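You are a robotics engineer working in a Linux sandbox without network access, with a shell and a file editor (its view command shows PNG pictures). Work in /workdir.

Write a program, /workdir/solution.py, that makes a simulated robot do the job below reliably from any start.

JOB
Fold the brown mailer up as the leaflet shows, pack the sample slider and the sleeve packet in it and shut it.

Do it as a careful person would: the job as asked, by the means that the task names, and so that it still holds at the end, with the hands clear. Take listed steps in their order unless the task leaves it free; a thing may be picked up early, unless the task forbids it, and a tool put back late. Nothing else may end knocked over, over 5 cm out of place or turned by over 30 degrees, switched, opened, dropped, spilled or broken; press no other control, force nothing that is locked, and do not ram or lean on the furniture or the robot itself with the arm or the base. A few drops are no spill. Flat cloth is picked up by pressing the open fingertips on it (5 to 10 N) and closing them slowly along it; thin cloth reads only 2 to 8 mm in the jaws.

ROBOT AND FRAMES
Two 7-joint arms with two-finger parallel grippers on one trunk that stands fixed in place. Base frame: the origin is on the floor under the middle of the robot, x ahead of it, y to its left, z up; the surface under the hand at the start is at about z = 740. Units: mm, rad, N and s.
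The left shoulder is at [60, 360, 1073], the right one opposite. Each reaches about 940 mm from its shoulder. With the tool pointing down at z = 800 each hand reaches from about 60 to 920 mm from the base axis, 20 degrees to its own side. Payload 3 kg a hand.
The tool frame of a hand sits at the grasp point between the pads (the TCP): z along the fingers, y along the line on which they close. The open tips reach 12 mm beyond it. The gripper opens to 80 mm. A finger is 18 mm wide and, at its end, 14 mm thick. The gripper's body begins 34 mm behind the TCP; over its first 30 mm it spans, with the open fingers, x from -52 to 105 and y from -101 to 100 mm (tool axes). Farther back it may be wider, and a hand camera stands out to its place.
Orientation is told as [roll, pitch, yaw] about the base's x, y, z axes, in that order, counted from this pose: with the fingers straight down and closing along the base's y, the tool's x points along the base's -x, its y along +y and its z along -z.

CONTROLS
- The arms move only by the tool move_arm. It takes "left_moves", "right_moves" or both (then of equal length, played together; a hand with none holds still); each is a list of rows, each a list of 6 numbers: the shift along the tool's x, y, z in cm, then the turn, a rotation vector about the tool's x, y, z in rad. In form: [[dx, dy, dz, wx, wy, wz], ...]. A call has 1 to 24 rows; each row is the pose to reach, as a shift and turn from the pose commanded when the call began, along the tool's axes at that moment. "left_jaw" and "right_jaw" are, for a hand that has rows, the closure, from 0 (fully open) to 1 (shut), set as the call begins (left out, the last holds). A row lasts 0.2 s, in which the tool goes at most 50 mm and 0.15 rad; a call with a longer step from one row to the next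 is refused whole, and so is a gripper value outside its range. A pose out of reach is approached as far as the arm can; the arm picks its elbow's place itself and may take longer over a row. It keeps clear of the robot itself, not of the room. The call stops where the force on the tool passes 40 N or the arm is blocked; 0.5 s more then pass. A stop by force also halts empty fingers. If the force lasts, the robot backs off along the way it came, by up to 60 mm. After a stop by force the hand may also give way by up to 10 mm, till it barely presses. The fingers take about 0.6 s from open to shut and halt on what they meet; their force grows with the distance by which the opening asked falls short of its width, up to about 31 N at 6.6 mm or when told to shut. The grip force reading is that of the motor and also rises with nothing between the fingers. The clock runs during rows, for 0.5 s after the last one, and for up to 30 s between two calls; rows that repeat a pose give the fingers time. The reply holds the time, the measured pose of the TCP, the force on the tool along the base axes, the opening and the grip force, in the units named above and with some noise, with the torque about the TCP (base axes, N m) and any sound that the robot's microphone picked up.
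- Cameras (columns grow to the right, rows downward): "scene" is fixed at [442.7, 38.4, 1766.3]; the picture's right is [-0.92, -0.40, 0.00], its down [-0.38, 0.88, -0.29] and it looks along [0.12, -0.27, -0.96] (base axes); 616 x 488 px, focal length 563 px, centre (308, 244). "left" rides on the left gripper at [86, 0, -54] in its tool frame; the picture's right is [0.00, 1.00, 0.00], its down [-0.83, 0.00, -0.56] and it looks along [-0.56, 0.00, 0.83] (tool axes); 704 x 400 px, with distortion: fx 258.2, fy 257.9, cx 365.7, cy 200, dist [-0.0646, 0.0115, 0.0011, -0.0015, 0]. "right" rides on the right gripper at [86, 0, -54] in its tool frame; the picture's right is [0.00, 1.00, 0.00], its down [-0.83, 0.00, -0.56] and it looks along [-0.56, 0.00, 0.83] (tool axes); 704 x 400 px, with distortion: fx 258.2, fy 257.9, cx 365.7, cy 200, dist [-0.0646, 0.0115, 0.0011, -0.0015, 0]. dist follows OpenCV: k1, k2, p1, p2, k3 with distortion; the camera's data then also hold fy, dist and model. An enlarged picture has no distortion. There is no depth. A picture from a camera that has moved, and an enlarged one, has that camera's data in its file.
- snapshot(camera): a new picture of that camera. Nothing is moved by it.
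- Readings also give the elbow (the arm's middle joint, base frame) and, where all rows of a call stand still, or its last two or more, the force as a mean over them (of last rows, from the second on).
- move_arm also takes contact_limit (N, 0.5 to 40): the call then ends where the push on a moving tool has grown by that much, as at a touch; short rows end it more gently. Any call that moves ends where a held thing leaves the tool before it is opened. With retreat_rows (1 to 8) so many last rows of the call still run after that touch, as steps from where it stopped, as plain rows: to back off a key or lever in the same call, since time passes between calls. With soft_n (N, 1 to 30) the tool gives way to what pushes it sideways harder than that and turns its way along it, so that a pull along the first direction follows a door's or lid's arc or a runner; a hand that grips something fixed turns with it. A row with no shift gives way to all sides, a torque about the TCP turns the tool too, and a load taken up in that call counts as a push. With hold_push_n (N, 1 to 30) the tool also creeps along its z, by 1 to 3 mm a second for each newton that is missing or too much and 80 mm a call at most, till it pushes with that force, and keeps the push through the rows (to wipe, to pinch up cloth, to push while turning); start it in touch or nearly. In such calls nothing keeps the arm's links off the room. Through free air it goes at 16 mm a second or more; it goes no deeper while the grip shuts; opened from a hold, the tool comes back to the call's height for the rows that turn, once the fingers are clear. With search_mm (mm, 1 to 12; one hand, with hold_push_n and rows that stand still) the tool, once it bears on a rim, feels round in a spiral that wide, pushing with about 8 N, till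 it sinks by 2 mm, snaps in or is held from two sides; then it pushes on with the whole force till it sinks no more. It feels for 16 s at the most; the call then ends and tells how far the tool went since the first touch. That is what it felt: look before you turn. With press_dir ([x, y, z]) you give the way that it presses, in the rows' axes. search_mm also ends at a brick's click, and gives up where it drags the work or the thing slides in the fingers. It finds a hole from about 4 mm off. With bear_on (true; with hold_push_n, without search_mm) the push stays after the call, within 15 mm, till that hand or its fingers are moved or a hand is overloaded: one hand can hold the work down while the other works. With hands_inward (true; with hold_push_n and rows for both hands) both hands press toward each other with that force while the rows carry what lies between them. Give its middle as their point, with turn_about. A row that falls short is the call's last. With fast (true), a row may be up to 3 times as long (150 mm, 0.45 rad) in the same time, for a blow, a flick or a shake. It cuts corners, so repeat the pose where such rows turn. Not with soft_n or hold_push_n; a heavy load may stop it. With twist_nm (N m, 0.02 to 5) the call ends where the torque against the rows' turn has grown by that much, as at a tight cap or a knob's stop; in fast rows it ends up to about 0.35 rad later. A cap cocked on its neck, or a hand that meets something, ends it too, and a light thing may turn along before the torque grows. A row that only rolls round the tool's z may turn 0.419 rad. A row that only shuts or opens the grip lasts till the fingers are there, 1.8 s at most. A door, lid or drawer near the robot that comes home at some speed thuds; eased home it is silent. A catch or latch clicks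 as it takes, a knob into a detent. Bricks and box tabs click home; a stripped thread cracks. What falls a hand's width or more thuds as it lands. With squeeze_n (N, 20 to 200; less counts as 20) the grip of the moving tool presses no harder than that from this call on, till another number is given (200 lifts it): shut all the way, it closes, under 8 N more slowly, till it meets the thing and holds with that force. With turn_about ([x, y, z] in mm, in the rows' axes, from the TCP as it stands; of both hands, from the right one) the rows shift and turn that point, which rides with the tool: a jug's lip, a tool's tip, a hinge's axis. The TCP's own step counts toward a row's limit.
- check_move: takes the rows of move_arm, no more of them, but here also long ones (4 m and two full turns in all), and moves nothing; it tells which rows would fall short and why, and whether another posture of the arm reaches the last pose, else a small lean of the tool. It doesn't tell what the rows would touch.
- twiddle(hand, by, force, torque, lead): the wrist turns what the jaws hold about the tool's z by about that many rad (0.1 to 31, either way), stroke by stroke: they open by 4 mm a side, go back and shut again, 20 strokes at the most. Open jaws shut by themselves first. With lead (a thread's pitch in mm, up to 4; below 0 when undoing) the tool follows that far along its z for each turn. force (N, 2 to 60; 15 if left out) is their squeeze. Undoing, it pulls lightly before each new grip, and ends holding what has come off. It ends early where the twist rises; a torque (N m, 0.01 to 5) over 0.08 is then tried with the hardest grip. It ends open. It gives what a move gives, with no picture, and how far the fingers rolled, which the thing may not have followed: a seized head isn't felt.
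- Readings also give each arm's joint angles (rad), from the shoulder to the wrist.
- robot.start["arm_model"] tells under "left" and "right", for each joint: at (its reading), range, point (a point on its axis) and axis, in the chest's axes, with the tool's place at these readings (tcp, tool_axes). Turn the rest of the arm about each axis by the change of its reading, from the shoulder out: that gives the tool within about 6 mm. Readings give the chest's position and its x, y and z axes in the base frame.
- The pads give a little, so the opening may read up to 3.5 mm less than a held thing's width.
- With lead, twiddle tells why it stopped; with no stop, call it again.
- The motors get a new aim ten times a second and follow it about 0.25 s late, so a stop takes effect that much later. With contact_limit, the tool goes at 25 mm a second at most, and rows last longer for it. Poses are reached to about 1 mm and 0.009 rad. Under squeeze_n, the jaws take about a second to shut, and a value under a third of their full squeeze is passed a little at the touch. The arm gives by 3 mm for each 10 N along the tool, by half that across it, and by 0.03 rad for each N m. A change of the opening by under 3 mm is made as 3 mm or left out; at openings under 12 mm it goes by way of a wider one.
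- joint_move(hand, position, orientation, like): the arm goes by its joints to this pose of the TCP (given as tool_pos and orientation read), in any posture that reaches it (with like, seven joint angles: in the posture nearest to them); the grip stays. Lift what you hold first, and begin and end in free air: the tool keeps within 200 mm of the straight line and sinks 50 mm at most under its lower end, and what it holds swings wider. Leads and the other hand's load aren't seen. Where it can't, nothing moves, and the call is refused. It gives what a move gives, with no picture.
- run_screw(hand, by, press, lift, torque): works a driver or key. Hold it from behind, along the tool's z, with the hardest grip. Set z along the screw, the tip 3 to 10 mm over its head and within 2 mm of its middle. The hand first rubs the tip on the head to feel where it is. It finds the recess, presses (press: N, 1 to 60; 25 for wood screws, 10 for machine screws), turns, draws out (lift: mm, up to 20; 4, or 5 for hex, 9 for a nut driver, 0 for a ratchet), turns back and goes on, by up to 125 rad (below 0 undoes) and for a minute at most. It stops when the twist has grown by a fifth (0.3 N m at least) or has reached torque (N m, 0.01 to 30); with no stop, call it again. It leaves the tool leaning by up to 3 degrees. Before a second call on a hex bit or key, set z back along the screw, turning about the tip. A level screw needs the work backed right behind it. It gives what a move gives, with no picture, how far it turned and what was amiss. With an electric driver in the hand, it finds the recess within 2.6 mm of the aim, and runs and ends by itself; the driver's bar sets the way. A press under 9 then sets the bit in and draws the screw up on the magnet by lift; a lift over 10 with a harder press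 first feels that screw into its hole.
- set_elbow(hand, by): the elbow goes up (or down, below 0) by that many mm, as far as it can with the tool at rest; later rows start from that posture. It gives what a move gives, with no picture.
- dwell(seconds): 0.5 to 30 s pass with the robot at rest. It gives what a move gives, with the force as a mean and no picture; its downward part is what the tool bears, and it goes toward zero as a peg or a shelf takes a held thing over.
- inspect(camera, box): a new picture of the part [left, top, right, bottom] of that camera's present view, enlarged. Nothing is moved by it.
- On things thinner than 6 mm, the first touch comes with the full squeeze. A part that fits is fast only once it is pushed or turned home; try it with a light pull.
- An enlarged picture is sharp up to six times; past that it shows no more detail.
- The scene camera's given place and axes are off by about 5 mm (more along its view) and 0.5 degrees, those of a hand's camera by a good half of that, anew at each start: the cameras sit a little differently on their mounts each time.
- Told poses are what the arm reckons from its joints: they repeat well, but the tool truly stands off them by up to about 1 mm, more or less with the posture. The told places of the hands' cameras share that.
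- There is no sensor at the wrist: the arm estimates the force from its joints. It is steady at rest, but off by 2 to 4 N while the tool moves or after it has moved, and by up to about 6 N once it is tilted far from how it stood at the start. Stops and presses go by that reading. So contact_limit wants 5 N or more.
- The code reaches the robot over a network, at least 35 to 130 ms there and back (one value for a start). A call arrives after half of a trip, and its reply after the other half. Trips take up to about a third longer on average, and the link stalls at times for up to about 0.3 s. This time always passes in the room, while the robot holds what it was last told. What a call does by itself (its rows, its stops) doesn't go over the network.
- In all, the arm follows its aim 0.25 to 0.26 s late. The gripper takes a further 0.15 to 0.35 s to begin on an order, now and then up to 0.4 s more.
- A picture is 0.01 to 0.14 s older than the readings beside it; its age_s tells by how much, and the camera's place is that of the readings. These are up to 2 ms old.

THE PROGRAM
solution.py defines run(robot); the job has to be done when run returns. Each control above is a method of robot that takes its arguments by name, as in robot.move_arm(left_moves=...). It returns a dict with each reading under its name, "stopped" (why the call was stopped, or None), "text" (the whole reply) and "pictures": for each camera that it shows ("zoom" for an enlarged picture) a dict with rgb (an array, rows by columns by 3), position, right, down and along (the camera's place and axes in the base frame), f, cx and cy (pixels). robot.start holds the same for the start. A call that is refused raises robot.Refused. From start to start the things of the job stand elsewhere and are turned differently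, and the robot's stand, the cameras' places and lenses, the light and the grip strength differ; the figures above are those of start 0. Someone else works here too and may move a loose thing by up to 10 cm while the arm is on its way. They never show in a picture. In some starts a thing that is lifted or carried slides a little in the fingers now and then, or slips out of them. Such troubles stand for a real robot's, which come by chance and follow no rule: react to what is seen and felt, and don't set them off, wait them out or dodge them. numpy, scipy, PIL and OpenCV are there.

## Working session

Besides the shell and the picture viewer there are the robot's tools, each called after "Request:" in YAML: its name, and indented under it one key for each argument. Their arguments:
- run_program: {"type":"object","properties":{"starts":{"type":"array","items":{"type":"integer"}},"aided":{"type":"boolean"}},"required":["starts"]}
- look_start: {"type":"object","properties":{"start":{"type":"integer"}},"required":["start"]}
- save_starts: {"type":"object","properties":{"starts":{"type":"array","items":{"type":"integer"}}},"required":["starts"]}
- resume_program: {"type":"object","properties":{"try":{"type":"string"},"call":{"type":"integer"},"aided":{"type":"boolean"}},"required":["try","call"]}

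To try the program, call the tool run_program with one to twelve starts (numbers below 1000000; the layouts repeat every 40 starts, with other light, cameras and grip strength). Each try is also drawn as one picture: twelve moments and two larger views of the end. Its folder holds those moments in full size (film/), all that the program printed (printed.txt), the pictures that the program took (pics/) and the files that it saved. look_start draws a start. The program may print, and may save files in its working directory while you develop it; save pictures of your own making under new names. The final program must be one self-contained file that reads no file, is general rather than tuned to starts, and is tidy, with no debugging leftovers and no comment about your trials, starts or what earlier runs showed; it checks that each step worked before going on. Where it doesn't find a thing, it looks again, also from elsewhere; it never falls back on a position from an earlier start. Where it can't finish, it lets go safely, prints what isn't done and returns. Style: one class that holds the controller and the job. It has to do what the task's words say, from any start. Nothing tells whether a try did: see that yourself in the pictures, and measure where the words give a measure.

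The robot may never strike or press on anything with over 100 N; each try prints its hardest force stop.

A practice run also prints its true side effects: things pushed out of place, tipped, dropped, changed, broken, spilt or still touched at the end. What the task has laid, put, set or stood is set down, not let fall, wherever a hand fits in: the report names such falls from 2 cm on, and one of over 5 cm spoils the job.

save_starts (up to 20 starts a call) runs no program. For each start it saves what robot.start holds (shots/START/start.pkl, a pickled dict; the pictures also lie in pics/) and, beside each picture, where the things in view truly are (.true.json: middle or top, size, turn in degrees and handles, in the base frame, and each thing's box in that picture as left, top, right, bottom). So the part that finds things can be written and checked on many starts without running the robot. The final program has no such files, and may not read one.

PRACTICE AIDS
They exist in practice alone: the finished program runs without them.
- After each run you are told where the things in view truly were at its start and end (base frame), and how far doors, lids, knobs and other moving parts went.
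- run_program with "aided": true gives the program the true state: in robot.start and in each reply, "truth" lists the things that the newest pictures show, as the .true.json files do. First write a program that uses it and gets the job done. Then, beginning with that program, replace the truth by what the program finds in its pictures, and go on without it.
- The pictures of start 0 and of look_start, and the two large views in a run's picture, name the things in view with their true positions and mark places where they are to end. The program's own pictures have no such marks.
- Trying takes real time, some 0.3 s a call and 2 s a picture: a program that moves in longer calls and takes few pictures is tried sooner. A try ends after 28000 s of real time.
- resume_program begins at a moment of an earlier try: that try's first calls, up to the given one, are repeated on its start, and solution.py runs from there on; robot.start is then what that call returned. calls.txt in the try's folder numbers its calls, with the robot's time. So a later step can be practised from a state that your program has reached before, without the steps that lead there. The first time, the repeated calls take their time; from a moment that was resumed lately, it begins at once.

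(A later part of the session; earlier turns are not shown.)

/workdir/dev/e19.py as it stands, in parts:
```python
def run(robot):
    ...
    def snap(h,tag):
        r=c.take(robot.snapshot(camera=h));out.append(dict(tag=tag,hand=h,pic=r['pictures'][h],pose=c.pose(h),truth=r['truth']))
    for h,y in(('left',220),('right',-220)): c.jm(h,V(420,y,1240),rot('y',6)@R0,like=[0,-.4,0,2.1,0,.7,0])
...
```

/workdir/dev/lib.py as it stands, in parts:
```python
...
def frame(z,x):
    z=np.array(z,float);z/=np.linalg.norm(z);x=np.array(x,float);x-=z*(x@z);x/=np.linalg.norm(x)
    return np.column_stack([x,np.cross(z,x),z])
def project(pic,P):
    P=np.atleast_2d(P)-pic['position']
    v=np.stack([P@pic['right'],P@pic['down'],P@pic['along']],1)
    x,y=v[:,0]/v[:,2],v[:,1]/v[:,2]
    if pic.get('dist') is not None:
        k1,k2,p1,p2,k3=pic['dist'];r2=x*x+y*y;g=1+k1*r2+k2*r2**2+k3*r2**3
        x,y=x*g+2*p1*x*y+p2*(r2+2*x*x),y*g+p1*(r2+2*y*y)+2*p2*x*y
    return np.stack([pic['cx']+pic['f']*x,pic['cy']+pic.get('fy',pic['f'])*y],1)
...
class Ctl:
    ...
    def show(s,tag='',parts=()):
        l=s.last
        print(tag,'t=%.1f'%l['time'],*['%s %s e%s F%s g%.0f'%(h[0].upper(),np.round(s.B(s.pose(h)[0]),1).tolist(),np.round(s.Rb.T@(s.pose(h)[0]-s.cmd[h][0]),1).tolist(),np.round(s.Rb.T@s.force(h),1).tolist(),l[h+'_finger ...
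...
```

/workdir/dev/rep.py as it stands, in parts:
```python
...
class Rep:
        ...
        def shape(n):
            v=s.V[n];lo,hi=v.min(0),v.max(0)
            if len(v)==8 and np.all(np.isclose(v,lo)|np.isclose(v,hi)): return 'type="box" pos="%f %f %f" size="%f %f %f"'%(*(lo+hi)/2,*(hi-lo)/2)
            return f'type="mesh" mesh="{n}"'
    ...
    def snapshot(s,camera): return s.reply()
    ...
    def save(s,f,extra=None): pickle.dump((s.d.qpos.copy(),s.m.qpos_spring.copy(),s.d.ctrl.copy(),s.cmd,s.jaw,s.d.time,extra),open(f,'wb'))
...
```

View /tmp/a.png

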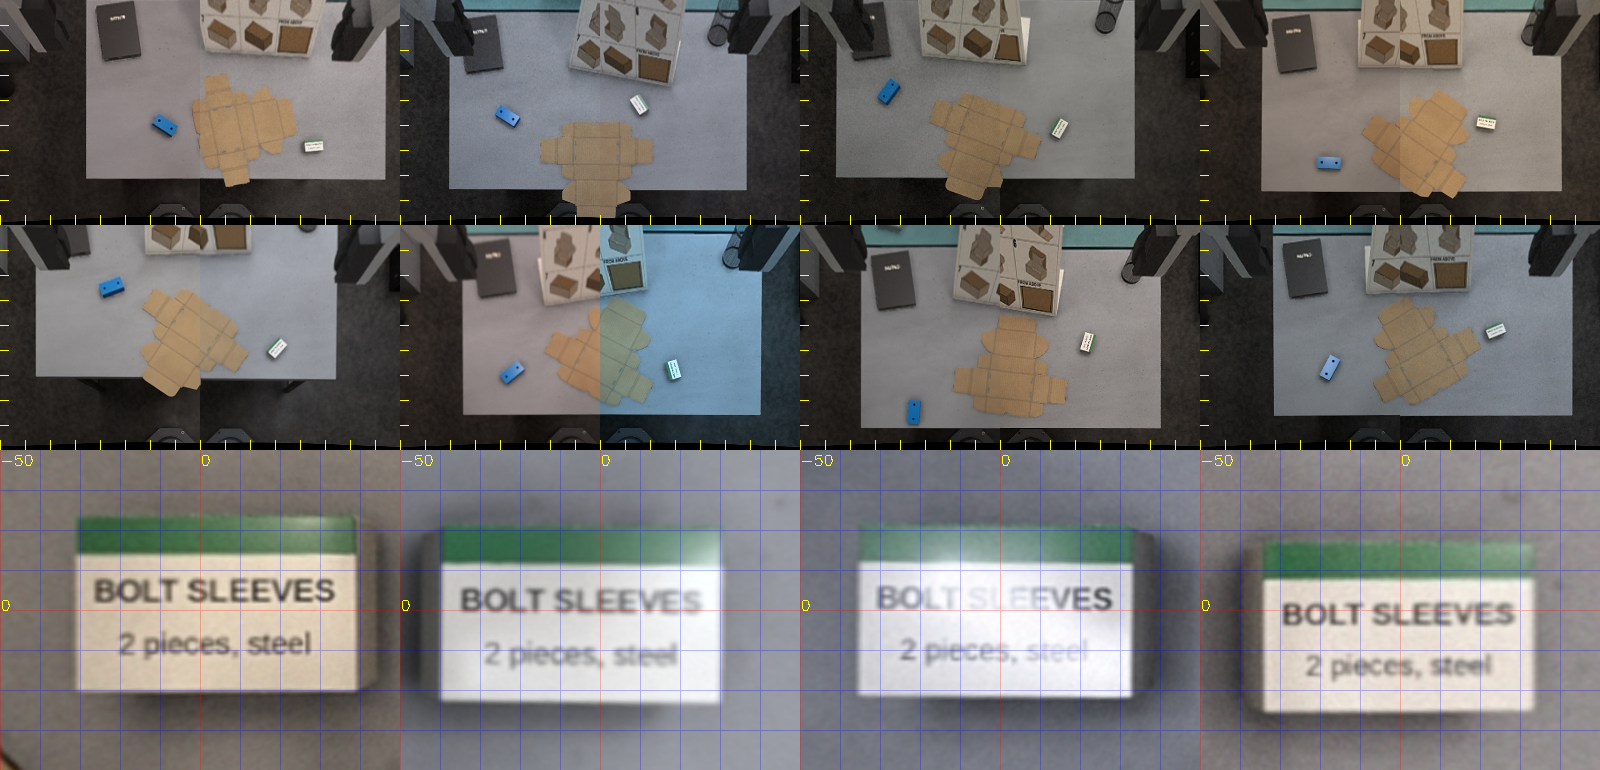

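```bash
cd /workdir/dev; cat > head.py <<'EOF'
"""Fold the brown mailer, pack the slider and the sleeve packet in it and shut it.

Lengths are in mm and angles in degrees. The box frame has its origin on the table under the middle
of the mailer's floor, y toward the lid and z up. Folding motions are written in that frame for the
right hand; the left hand plays their mirror image.
"""
import cv2
import numpy as np
from scipy.spatial.transform import Rotation

RIGHT, LEFT = 1, -1
HAND = {RIGHT: "right", LEFT: "left"}
TABLE = 740.0
CARD = 3.0
TIP = np.array([8.9, 13.0, 12.3])  # half width, thickness and reach of a fingertip
CAMERA = np.array([86.0, 0.0, -54.0])


def vec(*values):
    return np.array(values, float)


def cos_sin(angle):
    return np.cos(np.radians(angle)), np.sin(np.radians(angle))


def wrap(angle, period=360):
    return (angle + period / 2) % period - period / 2


def rot(axis, angle):
    return Rotation.from_euler(axis, angle, degrees=True).as_matrix()


def rectangle(x0, x1, y0, y1):
    return [(x0, y0), (x1, y0), (x1, y1), (x0, y1)]


def mailer_panels():
    """name: (parent, point on the crease, direction of the crease, outline in the flat blank)"""
    def both(half):
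        return half + [(-x, y) for x, y in reversed(half)]

    ear = [(90, 57.2), (139.6, 57.2), (139.6, 100), (115, 113.5), (90, 115)]
    wing = [(82, 119), (100, 124), (115, 138), (136.5, 163), (136.5, 195), (120, 208), (82, 215)]
    panels = {
        "floor": (None, None, None, rectangle(-93.3, 93.3, -54, 54)),
        "front": ("floor", (0, -54), (-1, 0), rectangle(-90, 90, -116.3, -54)),
        "back": ("floor", (0, 54), (1, 0), rectangle(-90, 90, 54, 117)),
        "lid": ("back", (0, 117), (1, 0), rectangle(-82, 82, 117, 221.5)),
        "tuck": ("lid", (0, 221.5), (1, 0), both([(78, 221.5), (78, 260), (73, 273), (60, 278)])),
    }
    for s, side in HAND.items():
        for name, parent, crease, outline in (
                ("front ear", "front", 90, [(x, -y) for x, y in ear]),
                ("back ear", "back", 90, ear),
                ("wing", "lid", 82, wing),
                ("outer", "floor", 93.3, rectangle(93.3, 156.3, -55.5, 55.5)),
                ("top", side + " outer", 156.3, rectangle(156.3, 163.1, -51.3, 51.3)),
                ("inner", side + " top", 163.1, rectangle(163.1, 225.1, -51.3, 51.3))):
            panels[f"{side} {name}"] = (parent, (s * crease, 0), (0, -s), [(s * x, y) for x, y in outline])
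    return panels


def slab(x0, x1, y0, y1):
    return {"body": (None, None, None, rectangle(x0, x1, y0, y1))}


# What is matched in the pictures: panels, their thickness, the height of their middle and their colour.
# Of the packet it is the green stripe along one edge of its top.
LOOKS = {
    "mailer": (mailer_panels(), CARD, CARD / 2, lambda r, g, b: r - b),
    "slider": (slab(-45, 45, -22, 22), 18.0, 9.0, lambda r, g, b: b - np.maximum(r, g)),
    "packet": (slab(-35, 35, 12.8, 22), 0.0, 19.0, lambda r, g, b: 2 * (g - np.maximum(r, b))),
}
EOF
cat > see.py <<'EOF'

    # Seeing

    def view(self, s):
        """A new picture from one hand's camera."""
        picture = self.keep(self.robot.snapshot(camera=HAND[s]))["pictures"][HAND[s]]
        return dict(picture, hand=s, axes=np.column_stack([picture[k] for k in ("right", "down", "along")]))

    def camera(self, view, mount=None):
        """Place and axes of a view's camera, corrected for how it sits on its mount."""
        mount = self.mount[view["hand"]] if mount is None else mount
        return (view["position"] + view["axes"] @ mount[:3],
                view["axes"] @ Rotation.from_rotvec(np.radians(mount[3:])).as_matrix())

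    def project(self, view, points, mount=None):
        place, axes = self.camera(view, mount)
        local = (points - place) @ axes
        x, y = np.moveaxis(np.clip(local[..., :2] / np.maximum(local[..., 2:], 1), -2, 2), -1, 0)
        k1, k2, p1, p2, k3 = view["dist"]
        r2 = x * x + y * y
        gain = 1 + r2 * (k1 + r2 * (k2 + r2 * k3))
        return np.stack([view["cx"] + view["f"] * (x * gain + 2 * p1 * x * y + p2 * (r2 + 2 * x * x)),
                         view["cy"] + view["fy"] * (y * gain + p1 * (r2 + 2 * y * y) + 2 * p2 * x * y)], -1) - PIXEL

    @staticmethod
    def sample(image, pixels, outside=0.0):
        pixels = pixels.astype(np.float32)
        return cv2.remap(image, pixels[..., 0], pixels[..., 1], cv2.INTER_LINEAR, borderValue=[outside] * 3)

    def from_above(self, view, image, xs, ys, height=0.0):
        """The image laid out on a level grid of base x (rows) and y (columns)."""
        grid = np.stack(np.meshgrid(xs, ys, [TABLE + height], indexing="ij"), -1)[:, :, 0]
        return self.sample(image, self.project(view, grid))

    def colour(self, view, thing):
        """How strongly each pixel shows the colour of a thing; grey of any brightness gives 0."""
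        rgb = view["rgb"].astype(np.float32) * self.balance[view["hand"]]
        return np.maximum(LOOKS[thing][3](*np.moveaxis(rgb, -1, 0)), 0).astype(np.float32)

    def presence(self, view, thing):
        """Near 1 on a thing and near 0 elsewhere."""
        level = view["rgb"].astype(np.float32) @ self.balance[view["hand"]] + 90
        return np.clip(cv2.GaussianBlur(self.colour(view, thing) / level, (0, 0), 0.8) * 12 - 0.5, 0, 1)

    @staticmethod
    def placed(thing, state):
        """Rotation and shift that take each panel from its flat outline to the base frame."""
        panels, _, height, _ = LOOKS[thing]
        frames = {}
        for name, (parent, point, direction, _) in panels.items():
            if parent is None:
                frames[name] = rot("z", state["yaw"]), vec(state["x"], state["y"], TABLE + height)
                continue
            turn = Rotation.from_rotvec(vec(*direction, 0) * np.radians(state.get(name, 0))).as_matrix()
            axes, shift = frames[parent]
            frames[name] = axes @ turn, shift + axes @ (vec(*point, 0) - turn @ vec(*point, 0))
        return np.array([f[0] for f in frames.values()]), np.array([f[1] for f in frames.values()])

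    def outline(self, view, thing, state):
        """Points on the thing's silhouette: their panel, place on it, place in the room, pixel,
        outward direction in the picture and the width in pixels of the cut edge that shows there."""
        panels, thickness, _, _ = LOOKS[thing]
        eye = self.camera(view)[0]
        mask = np.zeros((2 * view["rgb"].shape[0], 2 * view["rgb"].shape[1]), np.float32)
        parts = []
        for index, (panel, axes, shift) in enumerate(zip(panels.values(), *self.placed(thing, state))):
            corners = np.c_[panel[3], np.zeros(len(panel[3]))]
            sides = np.roll(corners, -1, 0) - corners
            lengths = np.linalg.norm(sides, axis=1)
            counts = np.maximum(lengths / 3, 1).astype(int)
            points = np.vstack([c + np.outer((np.arange(n) + 0.5) / n, d) for c, d, n in zip(corners, sides, counts)])
            along = np.repeat(sides / lengths[:, None], counts, 0)
            outward = np.cross(along, [0, 0, np.sign(np.cross(corners, sides).sum())])
            ring = np.insert(points, np.cumsum(counts) - counts, corners, 0)
            for depth in np.linspace(-0.5, 0.5, 5) * thickness:
                pixels = self.project(view, (ring + [0, 0, depth]) @ axes.T + shift)
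                cv2.fillPoly(mask, [np.round(pixels * 16).astype(np.int32)], 1, shift=3)
            to_eye = (eye - shift) @ axes - points
            cut = (outward * to_eye).sum(1) > 0
            points[:, 2] = np.sign(to_eye[:, 2]) * thickness / 2 * ~cut
            world = points @ axes.T + shift
            pixel = self.project(view, world)
            normal = (self.project(view, world + along @ axes.T) - pixel) @ [[0, 1], [-1, 0]]
            normal /= np.linalg.norm(normal, axis=1, keepdims=True) + 1e-9
            normal *= np.sign(((self.project(view, world + outward @ axes.T) - pixel) * normal).sum(1))[:, None]
            width = cut * np.abs(((self.project(view, world + axes[:, 2] * thickness) - pixel) * normal).sum(1))
            parts.append((np.full(len(points), index), points, world, pixel, normal, width))
        index, points, world, pixel, normal, width = map(np.concatenate, zip(*parts))
        offsets = (width[:, None] / 2 + [2, 4, 1]) * [1, 1, -1]
        covered = self.sample(mask, 2 * (pixel[:, None] + normal[:, None] * offsets[..., None]), 0.5)
        keep = (covered[:, :2].max(1) < 0.1) & (covered[:, 2] > 0.9)
        return index[keep], points[keep], world[keep], pixel[keep], normal[keep], width[keep]

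    def edges(self, view, thing, state, reach):
        """Pair silhouette points with the places within reach (pixels) where the thing's colour ends."""
        index, points, _, pixel, normal, width = self.outline(view, thing, state)
        if not len(index):
            return index, points, pixel, normal, width, 0
        steps = np.arange(-reach - 2.5, reach + 2.6, 0.5)
        profile = self.sample(cv2.GaussianBlur(self.colour(view, thing), (0, 0), 0.6),
                              pixel[:, None] + normal[:, None] * steps[:, None], np.nan)
        slope = profile[:, :-2] - profile[:, 2:]
        before, here, after = slope[:, 3:-5], slope[:, 4:-4], slope[:, 5:-3]
        inside, beyond = profile[:, :-10], profile[:, 10:]
        valid = (here >= before) & (here > after) & (inside - beyond > 12) & (beyond < 0.5 * inside)
        score = np.where(valid, here * (1 - beyond / (inside + 1)) ** 2, 0)
        found = np.flatnonzero(score.max(1) > 0)
        best = found, score.argmax(1)[found]
        offset = steps[5:-5][best[1]] + 0.25 * (before - after)[best] / (before - 2 * here + after)[best]
        return (index[found], points[found], pixel[found] + normal[found] * offset[:, None], normal[found],
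                width[found], len(index))

    def fit(self, views, thing, guess, spread, calibrate=False, reaches=(10, 6, 4, 3)):
        """Adjust the entries of a state that are named in spread (and the camera mounts, if asked) until
        the silhouettes lie on the pictures' edges. Returns the state and the share of points that agree."""
        names = list(spread)
        hands = sorted({view["hand"] for view in views}) if calibrate else []
        prior = np.r_[[guess.get(name, 0) for name in names], np.zeros(6 * len(hands))]
        sigma = np.r_[list(spread.values()), [3, 3, 3, 0.3, 0.3, 0.3] * len(hands)]
        values = np.concatenate([prior[:len(names)]] + [self.mount[s] for s in hands])

        def unpack(values):
            return dict(guess, **dict(zip(names, values))), dict(zip(hands, values[len(names):].reshape(-1, 6)))

        def residuals(values):
            state, mounts = unpack(values)
            axes, shifts = self.placed(thing, state)
            misses = []
            for view, (index, points, pixel, normal, _, _) in zip(views, pairs):
                world = np.einsum("nij,nj->ni", axes[index], points) + shifts[index]
                misses.append(((self.project(view, world, mounts.get(view["hand"])) - pixel) * normal).sum(1))
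            return np.concatenate(misses)

        for reach in reaches:
            pairs = [self.edges(view, thing, unpack(values)[0], reach) for view in views]
            noise = np.hypot(reach / 6, np.concatenate([pair[4] for pair in pairs]) / 2)
            for _ in range(5):
                miss = residuals(values)
                slopes = np.column_stack([(residuals(values + d) - miss) * 100 for d in np.eye(len(values)) / 100])
                weighted = slopes.T * 0.2 / (noise ** 2 + miss ** 2)
                values = values - np.linalg.solve(weighted @ slopes + np.diag(sigma ** -2.0),
                                                  weighted @ miss + (values - prior) / sigma ** 2)
            self.mount.update(unpack(values)[1])
        agree = np.sum(np.abs(residuals(values)) < 3 * noise)
        return unpack(values)[0], agree / max(sum(pair[5] for pair in pairs), 20)

    def search(self, view, thing, guess, span, turn, band):
        """The state within span and turn of the guess that has the most of the thing's colour a band's
        width inside its silhouette and the least outside."""
        _, _, world, pixel, normal, _ = self.outline(view, thing, guess)
        if not len(world):
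            return guess
        place, axes = self.camera(view)
        chosen = slice(None, None, len(world) // 120 + 1)
        middle = vec(guess["x"], guess["y"], 0)
        rays = (world - place)[chosen]
        across = normal[chosen] @ axes[:, :2].T
        across -= rays * ((across * rays).sum(1) / (rays * rays).sum(1))[:, None]
        across *= band / np.linalg.norm(across, axis=1, keepdims=True)
        if np.ptp(world[:, 2]) < 20:
            across -= rays * across[:, 2:] / rays[:, 2:]
        points = np.r_[world[chosen] - across, world[chosen] + across] - middle
        steps = np.arange(-span, span + 1e-3, 0.7 * band)
        shifts = np.stack(np.meshgrid(steps, steps, [0]), -1).reshape(-1, 3) + middle
        image = self.presence(view, thing)
        best = -np.inf, guess
        for yaw in np.arange(-turn, turn + 1e-3, 50 * band / np.linalg.norm(points[:, :2], axis=1).max()):
            seen = self.sample(image, self.project(view, points @ rot("z", yaw).T + shifts[:, None]))
            scores = seen @ np.repeat([1, -1], len(rays))
            if scores.max() > best[0]:
                x, y, _ = shifts[scores.argmax()]
                best = scores.max(), dict(guess, x=x, y=y, yaw=wrap(guess["yaw"] + yaw))
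        return best[1]

    def spot(self, view, thing):
        """Look all over the table for a thing that lies flat; None if it does not show."""
        xs, ys = np.arange(self.edge - 150, self.edge + 440, 2.0), np.arange(-750, 750, 2.0)
        image = self.from_above(view, self.presence(view, thing), xs, ys, LOOKS[thing][2])
        _, labels, stats, middles = cv2.connectedComponentsWithStats((image > 0.4).astype(np.uint8))
        span, band = (110, 14) if thing == "mailer" else (27, 4)
        for blob in np.argsort(-stats[1:, cv2.CC_STAT_AREA])[:3] + 1:
            guess = dict(x=xs[int(middles[blob, 1])], y=ys[int(middles[blob, 0])], yaw=0.0)
            guess = self.search(view, thing, guess, span, 180 if thing == "mailer" else 90, band)
            state, share = self.fit([view], thing, guess, LOOSE, reaches=(6, 4, 3))
            if share > 0.5:
                return self.settle_side(view, state) if thing == "packet" else state
        return None

    def settle_side(self, view, state):
        """The packet lies on that side of its stripe where the picture is brighter."""
        axes, shift = (frames[0] for frames in self.placed("packet", state))
        grey = view["rgb"].astype(np.float32).mean(2)
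        grid = np.stack(np.meshgrid(np.arange(-30, 31, 3), np.arange(8, 37, 2), [0]), -1)[:, :, 0]
        near, far = (np.median(self.sample(grey, self.project(view, (grid * [1, k, 1] + [0, 17.4, 0]) @ axes.T + shift)))
                     for k in (-1, 1))
        if near >= far:
            return state
        x, y, _ = shift + axes @ [0, 34.8, 0]
        return dict(x=x, y=y, yaw=wrap(state["yaw"] + 180))

    def read_table(self, views):
        """Find the table's front edge and take each camera's white balance from the grey top."""
        xs, ys = np.arange(200, 600, 1.0), np.arange(-420, 421, 6.0)
        rises = []
        for view in views:
            grey = np.log(self.from_above(view, view["rgb"].astype(np.float32).mean(2), xs, ys) + 20)
            rises.append(grey[6:] - grey[:-6])
        self.edge = xs[3 + np.median(np.hstack(rises), 1).argmax()]
        for view in views:
            top = self.from_above(view, view["rgb"], np.arange(15, 400, 6.0) + self.edge, ys).reshape(-1, 3) + 1.0
            self.balance[view["hand"]] = np.median(top[:, 1:2] / top, 0).astype(np.float32)
EOF
cat > tsee.py <<'EOF'
import pickle,time,sys,glob
src=open('/workdir/dev/head.py').read()+"\nPIXEL=%s\nLOOSE=dict(x=20,y=20,yaw=10)\nclass S:\n"%(sys.argv[1] if len(sys.argv)>1 else 0)+open('/workdir/dev/see.py').read()
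exec(src)
def load(n):
    V=pickle.load(open(f'/workdir/runs/052_start{n}/views.pkl','rb'))
    c=S();c.mount={s:np.zeros(6) for s in HAND};c.balance={}
    views=[dict(v['pic'],hand=1 if v['hand']=='right' else -1,axes=np.column_stack([v['pic'][k] for k in("right","down","along")])) for v in V]
    T={}
    for v in V:
        for t in v['truth']: T[t['name'].split()[-1] if t['name'].count(' ')==1 else t['name']]=t
    return c,views,T
def err(st,t,per=360): return 'None' if st is None else '(%.1f %.1f %.1f)'%(st['x']-t['centre'][0],st['y']-t['centre'][1],wrap(st['yaw']-t['yaw'],per))
if __name__=='__main__':
  for n in (0,6,12,14,16,18,24,29):
    c,v,T=load(n);t0=time.time();c.read_table(v[:2])
    f={k:[c.spot(a,k) for a in v[:2]] for k in LOOKS}
    print(n,c.edge,*[k+' '+' '.join(err(a,T[k],180 if k=='slider' else 360) for a in f[k]) for k in f],'%.1fs'%(time.time()-t0));t0=time.time()
    st,q=c.fit(v[2:5]+v[6:9],'mailer',f['mailer'][0],LOOSE,True,(10,6,4,3,3))
    print('   cal',err(st,T['mailer']),'%.2f'%q,c.mount[1].round(2),c.mount[-1].round(2),'%.1fs'%(time.time()-t0))
    print('   single',*[err(c.fit([a],'mailer',st,LOOSE)[0],T['mailer']) for a in v[:5]+v[6:9]])
    print('   items',err(c.spot(v[5],'slider'),T['slider'],180),err(c.spot(v[9],'packet'),T['packet']))
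EOF
python tsee.py 0
```

```text
0 388.0 mailer (-1.5 -4.4 0.5) (-3.0 -7.5 -0.2) slider (-1.7 -3.0 -0.2) (-3.1 -10.4 -0.7) packet (-2.0 -6.5 -0.3) (-6.8 -4.5 0.5) 13.7s
   cal (-0.6 -1.2 0.3) 0.90 [ 1.43  1.22 -4.84 -0.32  0.32 -0.26] [ 0.59 -0.12  2.58 -0.17  0.02  0.12] 1.3s
   single (0.3 -2.1 0.3) (-0.2 -1.7 0.3) (-0.4 -1.0 0.3) (-1.2 -0.2 0.4) (-0.3 -0.9 0.3) (-0.2 -1.5 0.3) (-1.3 -1.7 0.3) (-0.5 -1.5 0.3)
   items (0.4 -0.5 -0.2) (-2.0 -1.8 0.9)
6 342.0 mailer (0.5 1.7 -0.7) (1.2 1.3 -0.2) slider (-0.6 -2.4 0.5) (1.2 0.1 0.5) packet None None 13.4s
   cal (0.8 0.2 -0.3) 0.89 [-0.84 -1.22 -2.97 -0.28 -0.08  0.1 ] [-1.8   0.22 -9.22 -0.07  0.08  0.15] 1.7s
   single (-0.4 0.8 -0.4) (2.8 1.0 -0.3) (0.8 -0.0 -0.4) (0.3 -0.0 -0.3) (0.3 0.6 -0.4) (1.1 0.1 -0.3) (1.5 -0.3 -0.4) (1.1 0.8 -0.3)
   items (-0.3 0.2 0.2) (0.6 -0.1 -0.7)
12 389.0 mailer (-0.2 0.3 0.3) (-1.7 3.2 0.4) slider (-0.7 -2.7 -0.4) (0.2 7.0 -0.6) packet (-4.4 2.6 1.0) (-3.3 0.7 -0.7) 11.1s
   cal (0.5 0.0 0.4) 0.90 [ 2.43  1.15  1.52 -0.03 -0.41 -0.18] [-0.02 -1.18 -3.45 -0.14  0.12 -0.1 ] 1.9s
   single (-0.5 1.0 0.4) (-0.7 -0.6 0.4) (0.6 -0.5 0.4) (0.9 -0.4 0.4) (0.1 -0.4 0.4) (0.2 0.1 0.4) (1.0 0.7 0.4) (0.4 0.5 0.5)
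   items (0.5 -1.3 -0.4) (-0.6 -0.1 -0.4)
14 334.0 mailer (-7.0 -8.7 0.1) (-6.6 -3.7 0.3) slider (-4.0 -4.4 -0.7) (-6.9 -5.4 -0.0) packet (-4.7 -12.3 -0.7) (-4.6 -2.7 0.8) 13.6s
   cal (-0.1 -0.8 -0.1) 0.89 [-0.21  0.82  1.94 -0.43  0.1   0.51] [ 0.18  0.02  7.13 -0.3   0.49  0.03] 1.3s
   single (-0.5 1.2 0.0) (0.9 -1.2 -0.1) (-0.0 -1.1 -0.0) (-0.7 -0.8 -0.1) (-0.0 0.0 -0.2) (0.3 -0.2 -0.2) (-0.0 -1.5 -0.2) (0.4 -1.2 0.0)
   items (0.5 -0.4 -0.6) (0.7 -1.6 -0.2)
16 230.0 mailer (4.0 -1.5 0.3) (-1.0 -2.1 0.1) slider None None packet (1.9 -0.7 -0.6) (-5.0 -1.8 -0.9) 6.5s
   cal (0.5 -0.4 -0.1) 0.86 [ 1.14  3.6   1.94 -0.03 -0.09 -0.17] [-0.25 -2.53 -2.24  0.06  0.07  0.27] 1.2s
   single (-0.7 -0.7 0.2) (2.7 -2.1 0.3) (0.5 -0.7 -0.0) (0.8 -0.8 -0.1) (0.0 -0.7 -0.1) (0.4 -0.2 -0.0) (0.9 0.1 0.0) (0.3 0.0 -0.1)
   items None (-0.6 0.1 -0.4)
18 344.0 mailer (3.8 -6.2 0.1) (4.9 -0.1 -0.3) slider (2.3 -6.8 0.4) (6.7 2.0 -0.3) packet (4.9 -7.0 0.5) (2.9 -1.9 -0.6) 10.7s
   cal (-0.6 0.4 -0.1) 0.89 [ 2.05 -1.1   0.98  0.37  0.07 -0.36] [ 1.92 -0.38 -3.64  0.17  0.32  0.29] 1.8s
   single (0.0 -0.5 -0.0) (-1.6 0.9 -0.0) (-0.5 -0.0 -0.1) (0.1 0.5 0.0) (-0.5 -0.0 -0.1) (-0.7 0.5 -0.2) (-0.6 1.1 -0.0) (-1.2 0.4 0.0)
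   items (0.6 0.4 0.1) (-6.6 -1.4 -0.6)
24 290.0 mailer (-0.7 -4.5 -0.2) (-1.0 -3.1 -0.3) slider (-0.4 -1.6 -0.2) (0.8 -4.2 -0.4) packet (0.4 -7.3 0.3) (-2.4 -1.5 0.8) 8.7s
   cal (-0.8 -0.3 -0.0) 0.90 [ 0.71 -1.49 -1.57 -0.22  0.04 -0.14] [ 0.06 -2.46  2.51 -0.15  0.19 -0.02] 1.1s
   single (-0.2 -0.7 -0.1) (-1.0 -2.0 -0.1) (-0.4 -0.2 -0.1) (-1.0 0.2 -0.0) (-0.8 -0.0 -0.0) (0.1 -0.7 -0.1) (-1.3 -0.9 -0.1) (-0.8 -0.4 0.0)
   items (-1.8 -0.2 -0.1) (-0.7 1.3 0.6)
29 338.0 mailer (1.3 -2.0 0.8) (-1.4 3.5 0.6) slider (0.0 -1.3 0.5) (-1.8 5.2 0.9) packet (1.7 -0.4 -0.0) (-0.8 2.2 0.6) 10.0s
   cal (0.1 0.2 0.7) 0.90 [-0.6   2.34  2.89  0.31 -0.25 -0.2 ] [2.18 1.31 0.13 0.08 0.01 0.01] 1.5s
   single (1.7 0.3 0.8) (-2.2 -0.8 0.7) (0.3 -0.3 0.9) (0.4 0.2 0.6) (0.1 -0.1 0.7) (0.6 0.3 0.7) (-0.2 0.7 0.6) (-0.5 0.8 0.7)
   items (1.7 0.1 0.6) (-0.4 -0.1 0.2)
```

```bash
cd /workdir/dev; python - <<'EOF'
s=open('head.py').read()
s=s[:s.index("# What is matched")]+'''# What is matched in the pictures: panels, their thickness and the height of their middle.
LOOKS = {
    "mailer": (mailer_panels(), CARD, CARD / 2),
    "slider": (slab(90, 44), 18.0, 9.0),
    "packet": (slab(70, 44), 0.0, 19.0),
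}
'''
s=s.replace('''def slab(x0, x1, y0, y1):
    return {"body": (None, None, None, rectangle(x0, x1, y0, y1))}''','''def slab(length, width):
    return {"body": (None, None, None, rectangle(-length / 2, length / 2, -width / 2, width / 2))}''').replace("from scipy.spatial","from scipy import ndimage\nfrom scipy.spatial")
open('head.py','w').write(s)
s=open('see.py').read()
a=s.index('    def colour(');b=s.index('    def presence')
s=s[:a]+'''    def colour(self, view, thing):
        """How strongly each pixel shows the colour of a thing; the table gives 0 in light and shade."""
        if thing not in view:
            r, g, b = np.moveaxis(view["rgb"].astype(np.float32) * self.balance[view["hand"]], -1, 0)
            if thing == "mailer":
                strength = r - b
            elif thing == "slider":
                strength = b - np.maximum(r, g)
            else:
                scale = view["f"] / (view["position"][2] - TABLE)
                around = ndimage.percentile_filter(g[4::8, 4::8], 60, int(22 * scale) + 1)
                white = np.minimum(g, 1.25 * np.minimum(r, b)) - 1.1 * cv2.resize(around, g.shape[::-1])
                strength = np.maximum(white, 0) + 2 * np.maximum(g - np.maximum(r, b) - 3, 0)
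                strength = ndimage.grey_closing(strength, int(7 * scale) | 1)
            view[thing] = np.maximum(strength, 0).astype(np.float32)
        return view[thing]

'''+s[b:]
s=s.replace("panels, _, height, _ =","panels, _, height =").replace("panels, thickness, _, _ =","panels, thickness, _ =")
a=s.index('    def settle_side');b=s.index('    def read_table')
s=s[:a]+s[b:]
s=s.replace('return self.settle_side(view, state) if thing == "packet" else state','return state')
s=s.replace('''(110, 14) if thing == "mailer" else (27, 4)''','''(90, 18) if thing == "mailer" else (14, 7)''').replace("guess, LOOSE, reaches=(6, 4, 3))","guess, LOOSE)")
s=s.replace("[3, 3, 3, 0.3, 0.3, 0.3]","[3, 3, 5, 0.3, 0.3, 0.3]")
s=s.replace('''np.log(self.from_above(view, view["rgb"].astype(np.float32).mean(2), xs, ys) + 20)''','''self.from_above(view, view["rgb"].astype(np.float32).mean(2), xs, ys)''').replace("np.arange(200, 600, 1.0)","np.arange(240, 600, 1.0)")
open('see.py','w').write(s)
s=open('tsee.py').read()
s=s.replace("180 if k=='slider' else 360","360 if k=='mailer' else 180").replace("T['packet']))","T['packet'],180))")
open('tsee.py','w').write(s)
EOF
python tsee.py 0.5 | grep -v single
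cat > tres.py <<'EOF'
from tsee import *
import tsee
from PIL import Image,ImageDraw
acc={}
for n in (0,6,12,14,16,18,24,29):
    c,v,T=load(n);c.read_table(v[:2]);t=T['mailer']
    vs=v[2:5]+v[6:9];st,q=c.fit(vs,'mailer',dict(x=t['centre'][0],y=t['centre'][1],yaw=t['yaw']),LOOSE,True,(10,6,4,3,3))
    rr=[]
    for a in vs:
        idx,pts,pix,nor,w,_=c.edges(a,'mailer',st,6);ax,sh=c.placed('mailer',st);W=np.einsum('nij,nj->ni',ax[idx],pts)+sh[idx]
        u=c.project(a,W);J=np.stack([c.project(a,W+ax[0][:,k])-u for k in(0,1)],-1);d=np.linalg.solve(J,(pix-u)[...,None])[...,0]
        rr+=list(((pix-u)*nor).sum(1)[w==0])
        for p,e,ww in zip(pts,d,w):
            if ww==0: acc.setdefault((round(abs(p[0]),1),round(p[1],1)),[]).append(e*[np.sign(p[0]),1])
    rr=np.array(rr);print(n,'mad %.3f mean %.2f'%(np.median(abs(rr-np.median(rr))),np.median(rr)))
P=np.array([np.array(k)+np.median(e,0) for k,e in acc.items() if len(e)>10]);np.save('/tmp/outline.npy',P)
im=Image.new('RGB',(1000,1640),'white');d=ImageDraw.Draw(im);f=lambda p:(p[0]*4+20,(285-p[1])*4)
for x in range(0,240,10): d.line([f((x,-130)),f((x,290))],fill=(220,220,220));d.text(f((x,284)),str(x),fill='black')
for y in range(-120,290,10): d.line([f((0,y)),f((240,y))],fill=(220,220,220));d.text(f((235,y+1)),str(y),fill='black')
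for p in LOOKS['mailer'][0].values(): d.polygon([f(q) for q in p[3]],outline='blue')
for p in P: x,y=f(p);d.ellipse([x-2,y-2,x+2,y+2],fill='red')
im.save('/tmp/a.png')
EOF
python tres.py 0; python tres.py 0.5
```

```text
0 388.0 mailer (-0.3 -3.4 0.5) (-2.1 -6.1 -0.1) slider (-0.4 -2.0 -0.2) (-1.7 -8.7 -0.8) packet (0.0 -6.6 0.7) (-4.6 -3.1 0.4) 1.7s
   cal (-0.6 -1.2 0.3) 0.90 [ 1.17  1.   -4.71 -0.24  0.27 -0.29] [ 0.22 -0.36  2.73 -0.1  -0.01  0.1 ] 1.7s
   items (0.4 -0.7 -0.2) (-1.5 -1.9 1.0)
6 343.0 mailer (1.8 3.0 -0.7) (2.3 2.6 -0.2) slider (0.9 -1.0 0.7) (2.7 2.3 0.6) packet (-0.1 7.2 0.4) (1.2 2.1 -0.1) 2.2s
   cal (0.9 0.3 -0.3) 0.89 [-1.18 -1.47 -2.8  -0.21 -0.12  0.09] [-2.16  0.   -9.09  0.    0.04  0.12] 1.1s
   items (-0.3 0.1 0.3) (1.3 -0.6 -0.9)
12 390.0 mailer (0.8 1.4 0.3) (-0.5 4.6 0.4) slider (1.0 -1.1 -0.6) (1.9 9.4 -0.5) packet (-0.9 4.3 0.3) (-1.6 2.7 0.2) 2.4s
   cal (0.5 0.1 0.4) 0.90 [ 2.01  0.94  1.6   0.05 -0.45 -0.18] [-0.23 -1.55 -3.29 -0.09  0.06 -0.12] 1.4s
   items (0.3 -1.2 -0.3) (-0.2 0.1 0.0)
14 335.0 mailer (-5.8 -7.8 0.1) (-5.5 -2.4 0.3) slider (-3.0 -3.3 -0.8) (-5.8 -3.6 -0.1) packet (-2.5 -11.6 0.1) (84.3 1010.0 -9.8) 1.8s
   cal (-0.1 -0.8 -0.1) 0.89 [-0.48  0.6   2.12 -0.36  0.04  0.51] [-0.27 -0.21  7.28 -0.23  0.46  0.04] 1.5s
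   items (0.7 -0.6 -0.5) (1.5 -1.5 -0.4)
16 493.0 mailer (6.3 -0.9 0.2) (1.0 -0.9 -0.1) slider (7.1 0.5 -0.6) (3.9 1.3 0.1) packet (-94.5 -180.0 -48.1) (-1.9 -1.3 -0.3) 2.4s
   cal (0.4 -0.3 -0.0) 0.91 [ 0.51  3.51  3.38  0.12 -0.09 -0.19] [-0.39 -2.76 -0.86  0.21 -0.    0.21] 1.2s
   items (-0.4 -0.6 -0.5) (-88.5 -170.9 -48.3)
18 345.0 mailer (5.0 -5.2 0.1) (6.1 1.4 -0.3) slider (3.4 -5.6 0.5) (8.0 3.8 -0.2) packet (6.7 -5.7 -0.0) (4.2 -0.4 -0.5) 1.9s
   cal (-0.6 0.5 -0.1) 0.89 [ 1.69 -1.41  1.1   0.44  0.04 -0.37] [ 1.65 -0.51 -3.52  0.25  0.27  0.27] 1.1s
   items (0.5 0.4 0.1) (-0.0 1.0 -0.5)
24 291.0 mailer (0.4 -3.6 -0.2) (0.1 -1.7 -0.3) slider (0.5 -0.5 -0.2) (1.6 -2.6 -0.3) packet (2.5 -7.4 0.1) (-0.5 -1.5 0.1) 2.0s
   cal (-0.8 -0.3 -0.0) 0.90 [ 0.53 -1.83 -1.45 -0.17 -0.03 -0.15] [-0.24 -2.71  2.63 -0.08  0.14 -0.03] 1.7s
   items (-2.0 -0.3 -0.1) (-0.8 0.6 0.5)
29 340.0 mailer (2.6 -1.1 0.8) (-0.3 4.7 0.6) slider (1.2 -0.1 0.6) (-0.5 7.1 1.0) packet (4.6 -0.4 0.4) (1.8 3.3 0.0) 2.5s
   cal (0.2 0.2 0.8) 0.89 [-1.05  1.95  2.96  0.35 -0.27 -0.23] [ 1.74  0.97  0.26  0.13 -0.01 -0.02] 1.7s
   items (1.5 -0.0 0.7) (0.1 -0.2 0.5)
0 mad 0.460 mean -0.10
6 mad 0.413 mean -0.06
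12 mad 0.454 mean -0.01
14 mad 0.501 mean -0.11
16 mad 0.452 mean -0.02
18 mad 0.457 mean -0.08
24 mad 0.473 mean -0.12
29 mad 0.476 mean -0.10
0 mad 0.461 mean -0.12
6 mad 0.414 mean -0.05
12 mad 0.464 mean -0.02
14 mad 0.508 mean -0.11
16 mad 0.459 mean -0.01
18 mad 0.459 mean -0.08
24 mad 0.480 mean -0.12
29 mad 0.471 mean -0.08
```

View /tmp/a.png

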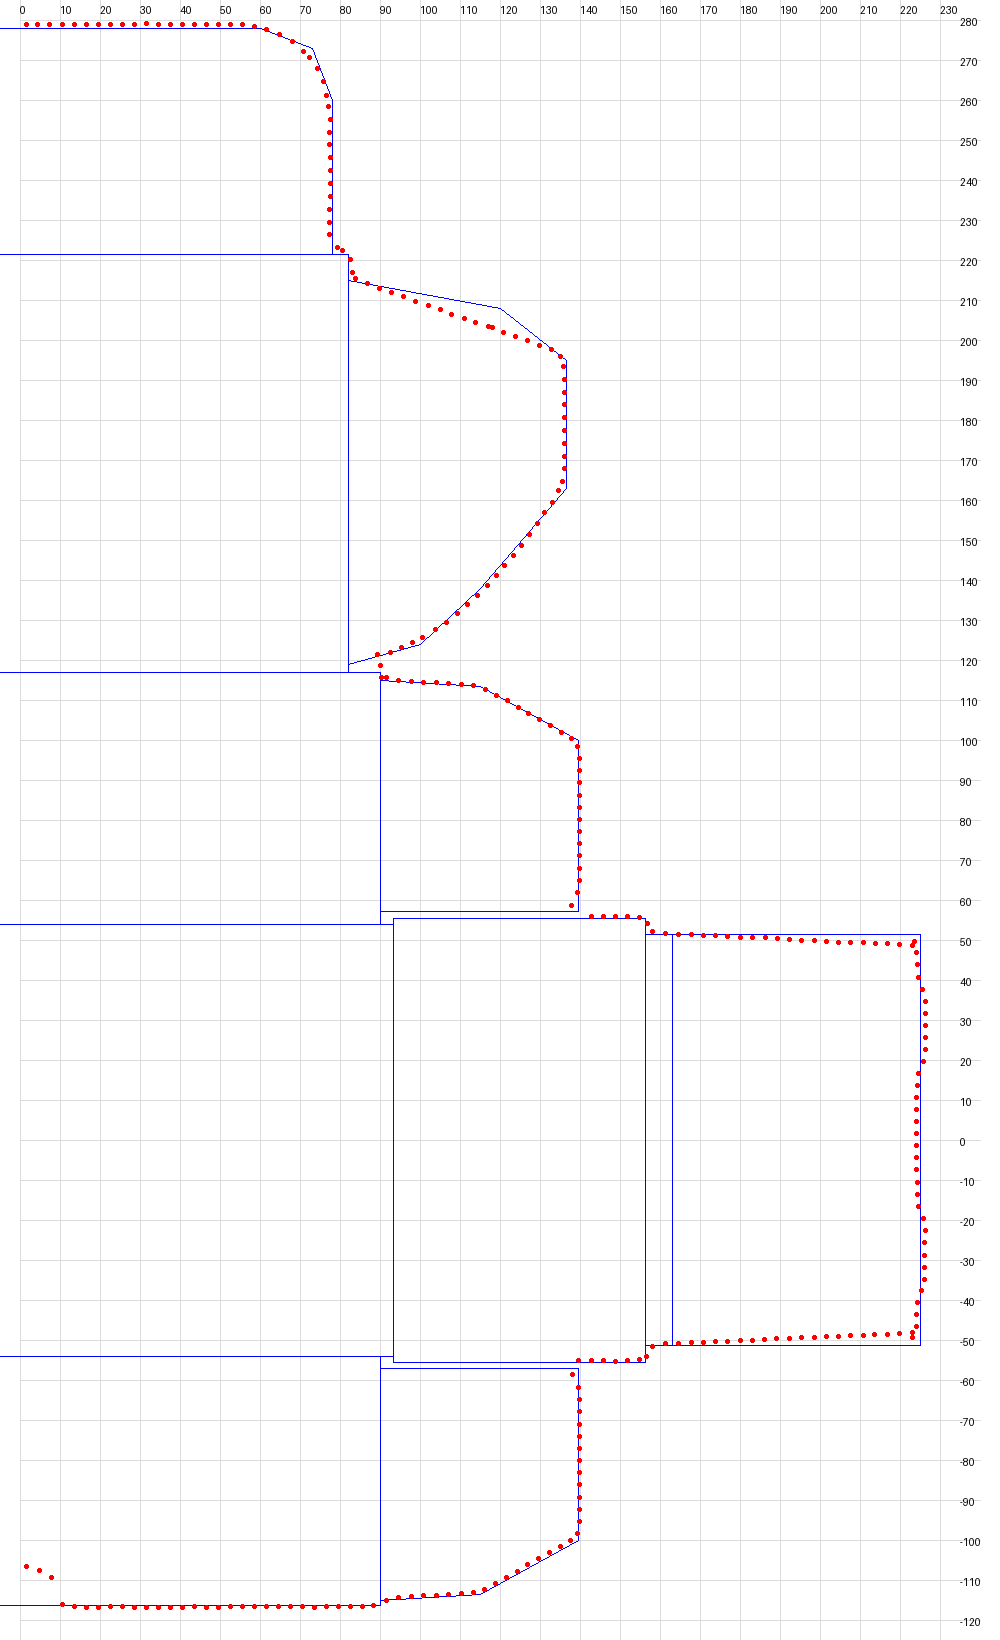

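```bash
cd /workdir/dev; python - <<'EOF'
s=open('head.py').read()
a=s.index('    ear = [');b=s.index('    for s, side in HAND')
s=s[:a]+'''    ear = [(90, 57.2), (139.7, 57.2), (139.7, 99), (115, 113.4), (90, 115)]
    wing = [(82, 119), (92, 121.5), (101, 125.5), (110, 132), (120, 141.5), (136, 164), (136, 195.3), (82, 215.3)]
    inner = [(163.1, 51), (224, 48.4), (224, 39), (226.4, 38), (226.4, 19), (224, 18)]
    panels = {
        "floor": (None, None, None, rectangle(-93.3, 93.3, -54, 54)),
        "front": ("floor", (0, -54), (-1, 0), both([(90, -54), (90, -117), (10.5, -117), (8, -110), (3, -106.8)])),
        "back": ("floor", (0, 54), (1, 0), rectangle(-90, 90, 54, 117)),
        "lid": ("back", (0, 117), (1, 0), rectangle(-82.3, 82.3, 117, 221.5)),
        "tuck": ("lid", (0, 221.5), (1, 0),
                 both([(77.2, 221.5), (77.2, 258), (75, 266), (70, 272.5), (63, 277), (56, 278.6)])),
    }
'''+s[b:]
s=s.replace("163.1, rectangle(163.1, 225.1, -51.3, 51.3))","163.1, inner + [(x, -y) for x, y in reversed(inner)])").replace("163.1, -51.3, 51.3","163.1, -51, 51")
open('head.py','w').write(s)
s=open('see.py').read()
a=s.index('    def spot(');b=s.index('    def read_table')
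s=s[:a]+'''    def spot(self, view, thing):
        """Look all over the table for a thing that lies flat; None if it does not show."""
        xs, ys = np.arange(self.edge - 150, self.edge + 440, 2.0), np.arange(-750, 750, 2.0)
        image = self.from_above(view, self.presence(view, thing), xs, ys, LOOKS[thing][2])
        _, _, stats, middles = cv2.connectedComponentsWithStats((image > 0.3).astype(np.uint8))
        area, span, turn, band = (1e5, 90, 180, 18) if thing == "mailer" else (3800, 20, 90, 7)
        misfit = np.abs(np.log(4 * stats[1:, cv2.CC_STAT_AREA] / area))
        for blob in np.argsort(misfit)[:min(6, np.sum(misfit < 1.5))] + 1:
            guess = dict(x=xs[int(middles[blob, 1])], y=ys[int(middles[blob, 0])], yaw=0.0)
            state, share = self.fit([view], thing, self.search(view, thing, guess, span, turn, band), LOOSE)
            if share > 0.6 and (thing != "packet" or self.striped(view, state)):
                return state
        return None

    def striped(self, view, state):
        """Whether one long edge of a would-be packet is green and the other white."""
        axes, shift = (frames[0] for frames in self.placed("packet", state))
        grid = np.stack(np.meshgrid(np.arange(-30, 31, 3), [-17.5, 17.5], [0]), -1)[:, :, 0]
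        rgb = self.sample(view["rgb"], self.project(view, grid @ axes.T + shift)) * self.balance[view["hand"]]
        return np.ptp(np.median((rgb[..., 1] - rgb[..., 0]) / (rgb[..., 1] + 20), 1)) > 0.07

'''+s[b:]
s=s.replace(", -1) - PIXEL",", -1) - 0.5")
open('see.py','w').write(s)
EOF
python tres.py 0.5; python tsee.py
```

```text
0 mad 0.246 mean -0.03
6 mad 0.256 mean 0.01
12 mad 0.260 mean 0.02
14 mad 0.255 mean 0.00
16 mad 0.224 mean 0.03
18 mad 0.260 mean -0.01
24 mad 0.214 mean 0.01
29 mad 0.274 mean 0.01
0 388.0 mailer (-0.3 -4.0 0.5) (-2.1 -6.6 -0.2) slider (-0.4 -2.0 -0.2) (-1.8 -8.7 -0.7) packet (0.0 -6.6 0.7) (-4.5 -3.1 -0.1) 2.6s
   cal (-0.2 -0.9 0.3) 0.98 [ 2.58  0.05 -4.7  -0.36  0.16 -0.25] [ 0.08  0.11  3.2  -0.05  0.04  0.19] 1.7s
   single (0.0 -1.1 0.3) (0.4 -1.4 0.2) (-0.1 -0.9 0.3) (-0.6 -0.5 0.3) (0.1 -0.5 0.2) (-0.1 -1.1 0.2) (-1.8 -1.8 0.3) (0.0 -1.1 0.3)
   items (0.5 -0.4 -0.2) (-0.5 -1.2 1.0)
6 343.0 mailer (2.1 3.6 -0.4) (1.8 2.7 -0.2) slider (0.9 -1.0 0.7) (2.7 2.2 0.6) packet (-0.1 7.2 0.3) (1.2 2.1 -0.2) 2.7s
   cal (0.5 0.2 -0.5) 0.99 [-0.87 -2.32 -2.81 -0.3  -0.2   0.25] [-2.08  0.03 -8.68  0.02 -0.02  0.28] 1.8s
   single (-1.3 0.9 -0.5) (3.3 1.0 -0.5) (0.5 -0.2 -0.5) (0.2 -0.3 -0.5) (0.0 0.6 -0.6) (0.5 0.2 -0.5) (1.1 -0.5 -0.5) (0.8 0.7 -0.5)
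   items (-0.3 -0.1 0.2) (0.8 -0.8 -1.2)
12 390.0 mailer (0.6 1.3 0.3) (-1.0 4.4 0.5) slider (0.9 -1.1 -0.4) (1.9 9.4 -0.3) packet (-0.9 4.3 0.0) (-1.6 2.7 0.2) 3.0s
   cal (0.2 0.2 0.5) 0.99 [ 1.82  0.58  2.22 -0.02 -0.41 -0.19] [-0.06 -2.44 -3.44 -0.18  0.03 -0.14] 1.2s
   single (-0.3 0.9 0.4) (-0.2 -0.2 0.5) (0.2 -0.4 0.5) (0.5 -0.1 0.5) (-0.3 -0.6 0.4) (0.2 0.5 0.5) (0.7 1.2 0.4) (0.1 0.4 0.5)
   items (-0.3 -0.8 -0.3) (-0.2 -0.0 0.4)
14 335.0 mailer (-5.0 -7.2 -0.0) (-5.2 -2.7 0.3) slider (-2.9 -3.3 -0.8) (-5.8 -3.7 0.0) packet (-2.5 -11.6 0.0) (-2.6 -1.8 0.2) 2.4s
   cal (0.1 -0.9 -0.1) 0.99 [-0.47  0.5   2.08 -0.33  0.05  0.43] [-0.11 -0.24  7.25 -0.2   0.46  0.04] 1.2s
   single (-0.4 1.5 -0.0) (0.8 -1.4 -0.1) (0.1 -1.2 0.0) (-0.2 -0.7 -0.2) (0.1 -0.2 -0.1) (0.3 -0.6 -0.1) (0.2 -1.7 -0.2) (0.3 -1.1 0.0)
   items (0.5 -0.8 -0.5) (1.4 -1.7 -0.3)
16 493.0 mailer (5.7 -0.7 0.2) (0.6 -0.6 -0.1) slider (7.2 0.5 -0.9) (3.9 1.3 -0.1) packet (5.4 -1.1 -0.4) (-1.9 -1.3 -0.2) 3.2s
   cal (-0.0 -0.2 -0.1) 0.99 [ 1.    3.6   3.64  0.14 -0.17 -0.24] [-0.16 -3.5  -0.72  0.14 -0.04  0.21] 1.7s
   single (-0.8 -0.7 -0.0) (1.6 -3.1 0.1) (0.0 -0.5 -0.1) (0.2 -0.4 -0.0) (-0.6 -0.7 -0.1) (0.1 0.0 -0.0) (0.6 0.6 0.0) (-0.1 0.1 -0.1)
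   items (-0.5 0.1 -0.5) (-0.1 -0.1 0.2)
18 345.0 mailer (5.3 -5.5 0.2) (6.5 1.3 -0.4) slider (3.4 -5.6 0.4) (8.0 3.9 -0.1) packet (6.6 -5.7 0.5) (4.2 -0.4 -0.5) 2.3s
   cal (-0.2 -0.4 0.3) 0.98 [ 2.94  0.37  1.77  0.65 -0.07 -0.74] [ 0.78 -0.77 -3.09  0.23  0.47  0.01] 1.8s
   single (1.8 0.5 0.3) (-2.9 0.1 0.3) (-0.2 -0.6 0.3) (0.4 -0.1 0.3) (-0.3 -0.8 0.3) (-0.1 -0.4 0.3) (-0.1 1.2 0.3) (-0.8 -0.3 0.3)
   items (0.1 0.5 0.4) (1.1 2.1 -0.2)
24 291.0 mailer (0.7 -3.6 -0.1) (0.4 -1.8 -0.2) slider (0.5 -0.6 -0.2) (1.6 -2.6 -0.5) packet (2.5 -7.5 -0.0) (-0.5 -1.5 0.1) 3.2s
   cal (-0.5 -0.3 -0.1) 0.99 [-0.26 -1.14 -0.99 -0.04  0.07 -0.07] [-0.37 -1.68  2.96  0.08  0.16 -0.01] 1.8s
   single (-0.5 -0.4 -0.1) (-0.9 -1.3 -0.2) (-0.4 -0.2 -0.1) (-0.6 0.2 -0.0) (-0.4 0.0 -0.1) (0.0 -0.5 -0.1) (-1.0 -1.1 -0.0) (-0.6 -0.4 -0.0)
   items (-1.4 -0.5 -0.1) (-0.5 0.0 0.4)
29 340.0 mailer (2.9 -0.9 0.8) (0.1 5.1 0.6) slider (1.2 -0.1 0.5) (-0.5 7.0 1.0) packet (4.6 -0.5 0.4) (1.7 3.2 -0.0) 2.6s
   cal (0.5 0.4 0.7) 0.99 [-0.69  3.41  3.4   0.58 -0.32 -0.23] [ 2.03  1.54  0.61  0.22 -0.06  0.02] 1.8s
   single (1.8 0.8 0.8) (-2.5 -0.4 0.7) (0.7 0.2 0.8) (0.8 0.1 0.6) (0.5 -0.0 0.7) (0.8 0.9 0.6) (0.3 0.9 0.7) (-0.2 0.9 0.7)
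   items (1.9 -0.1 0.6) (0.6 -1.0 0.5)
```

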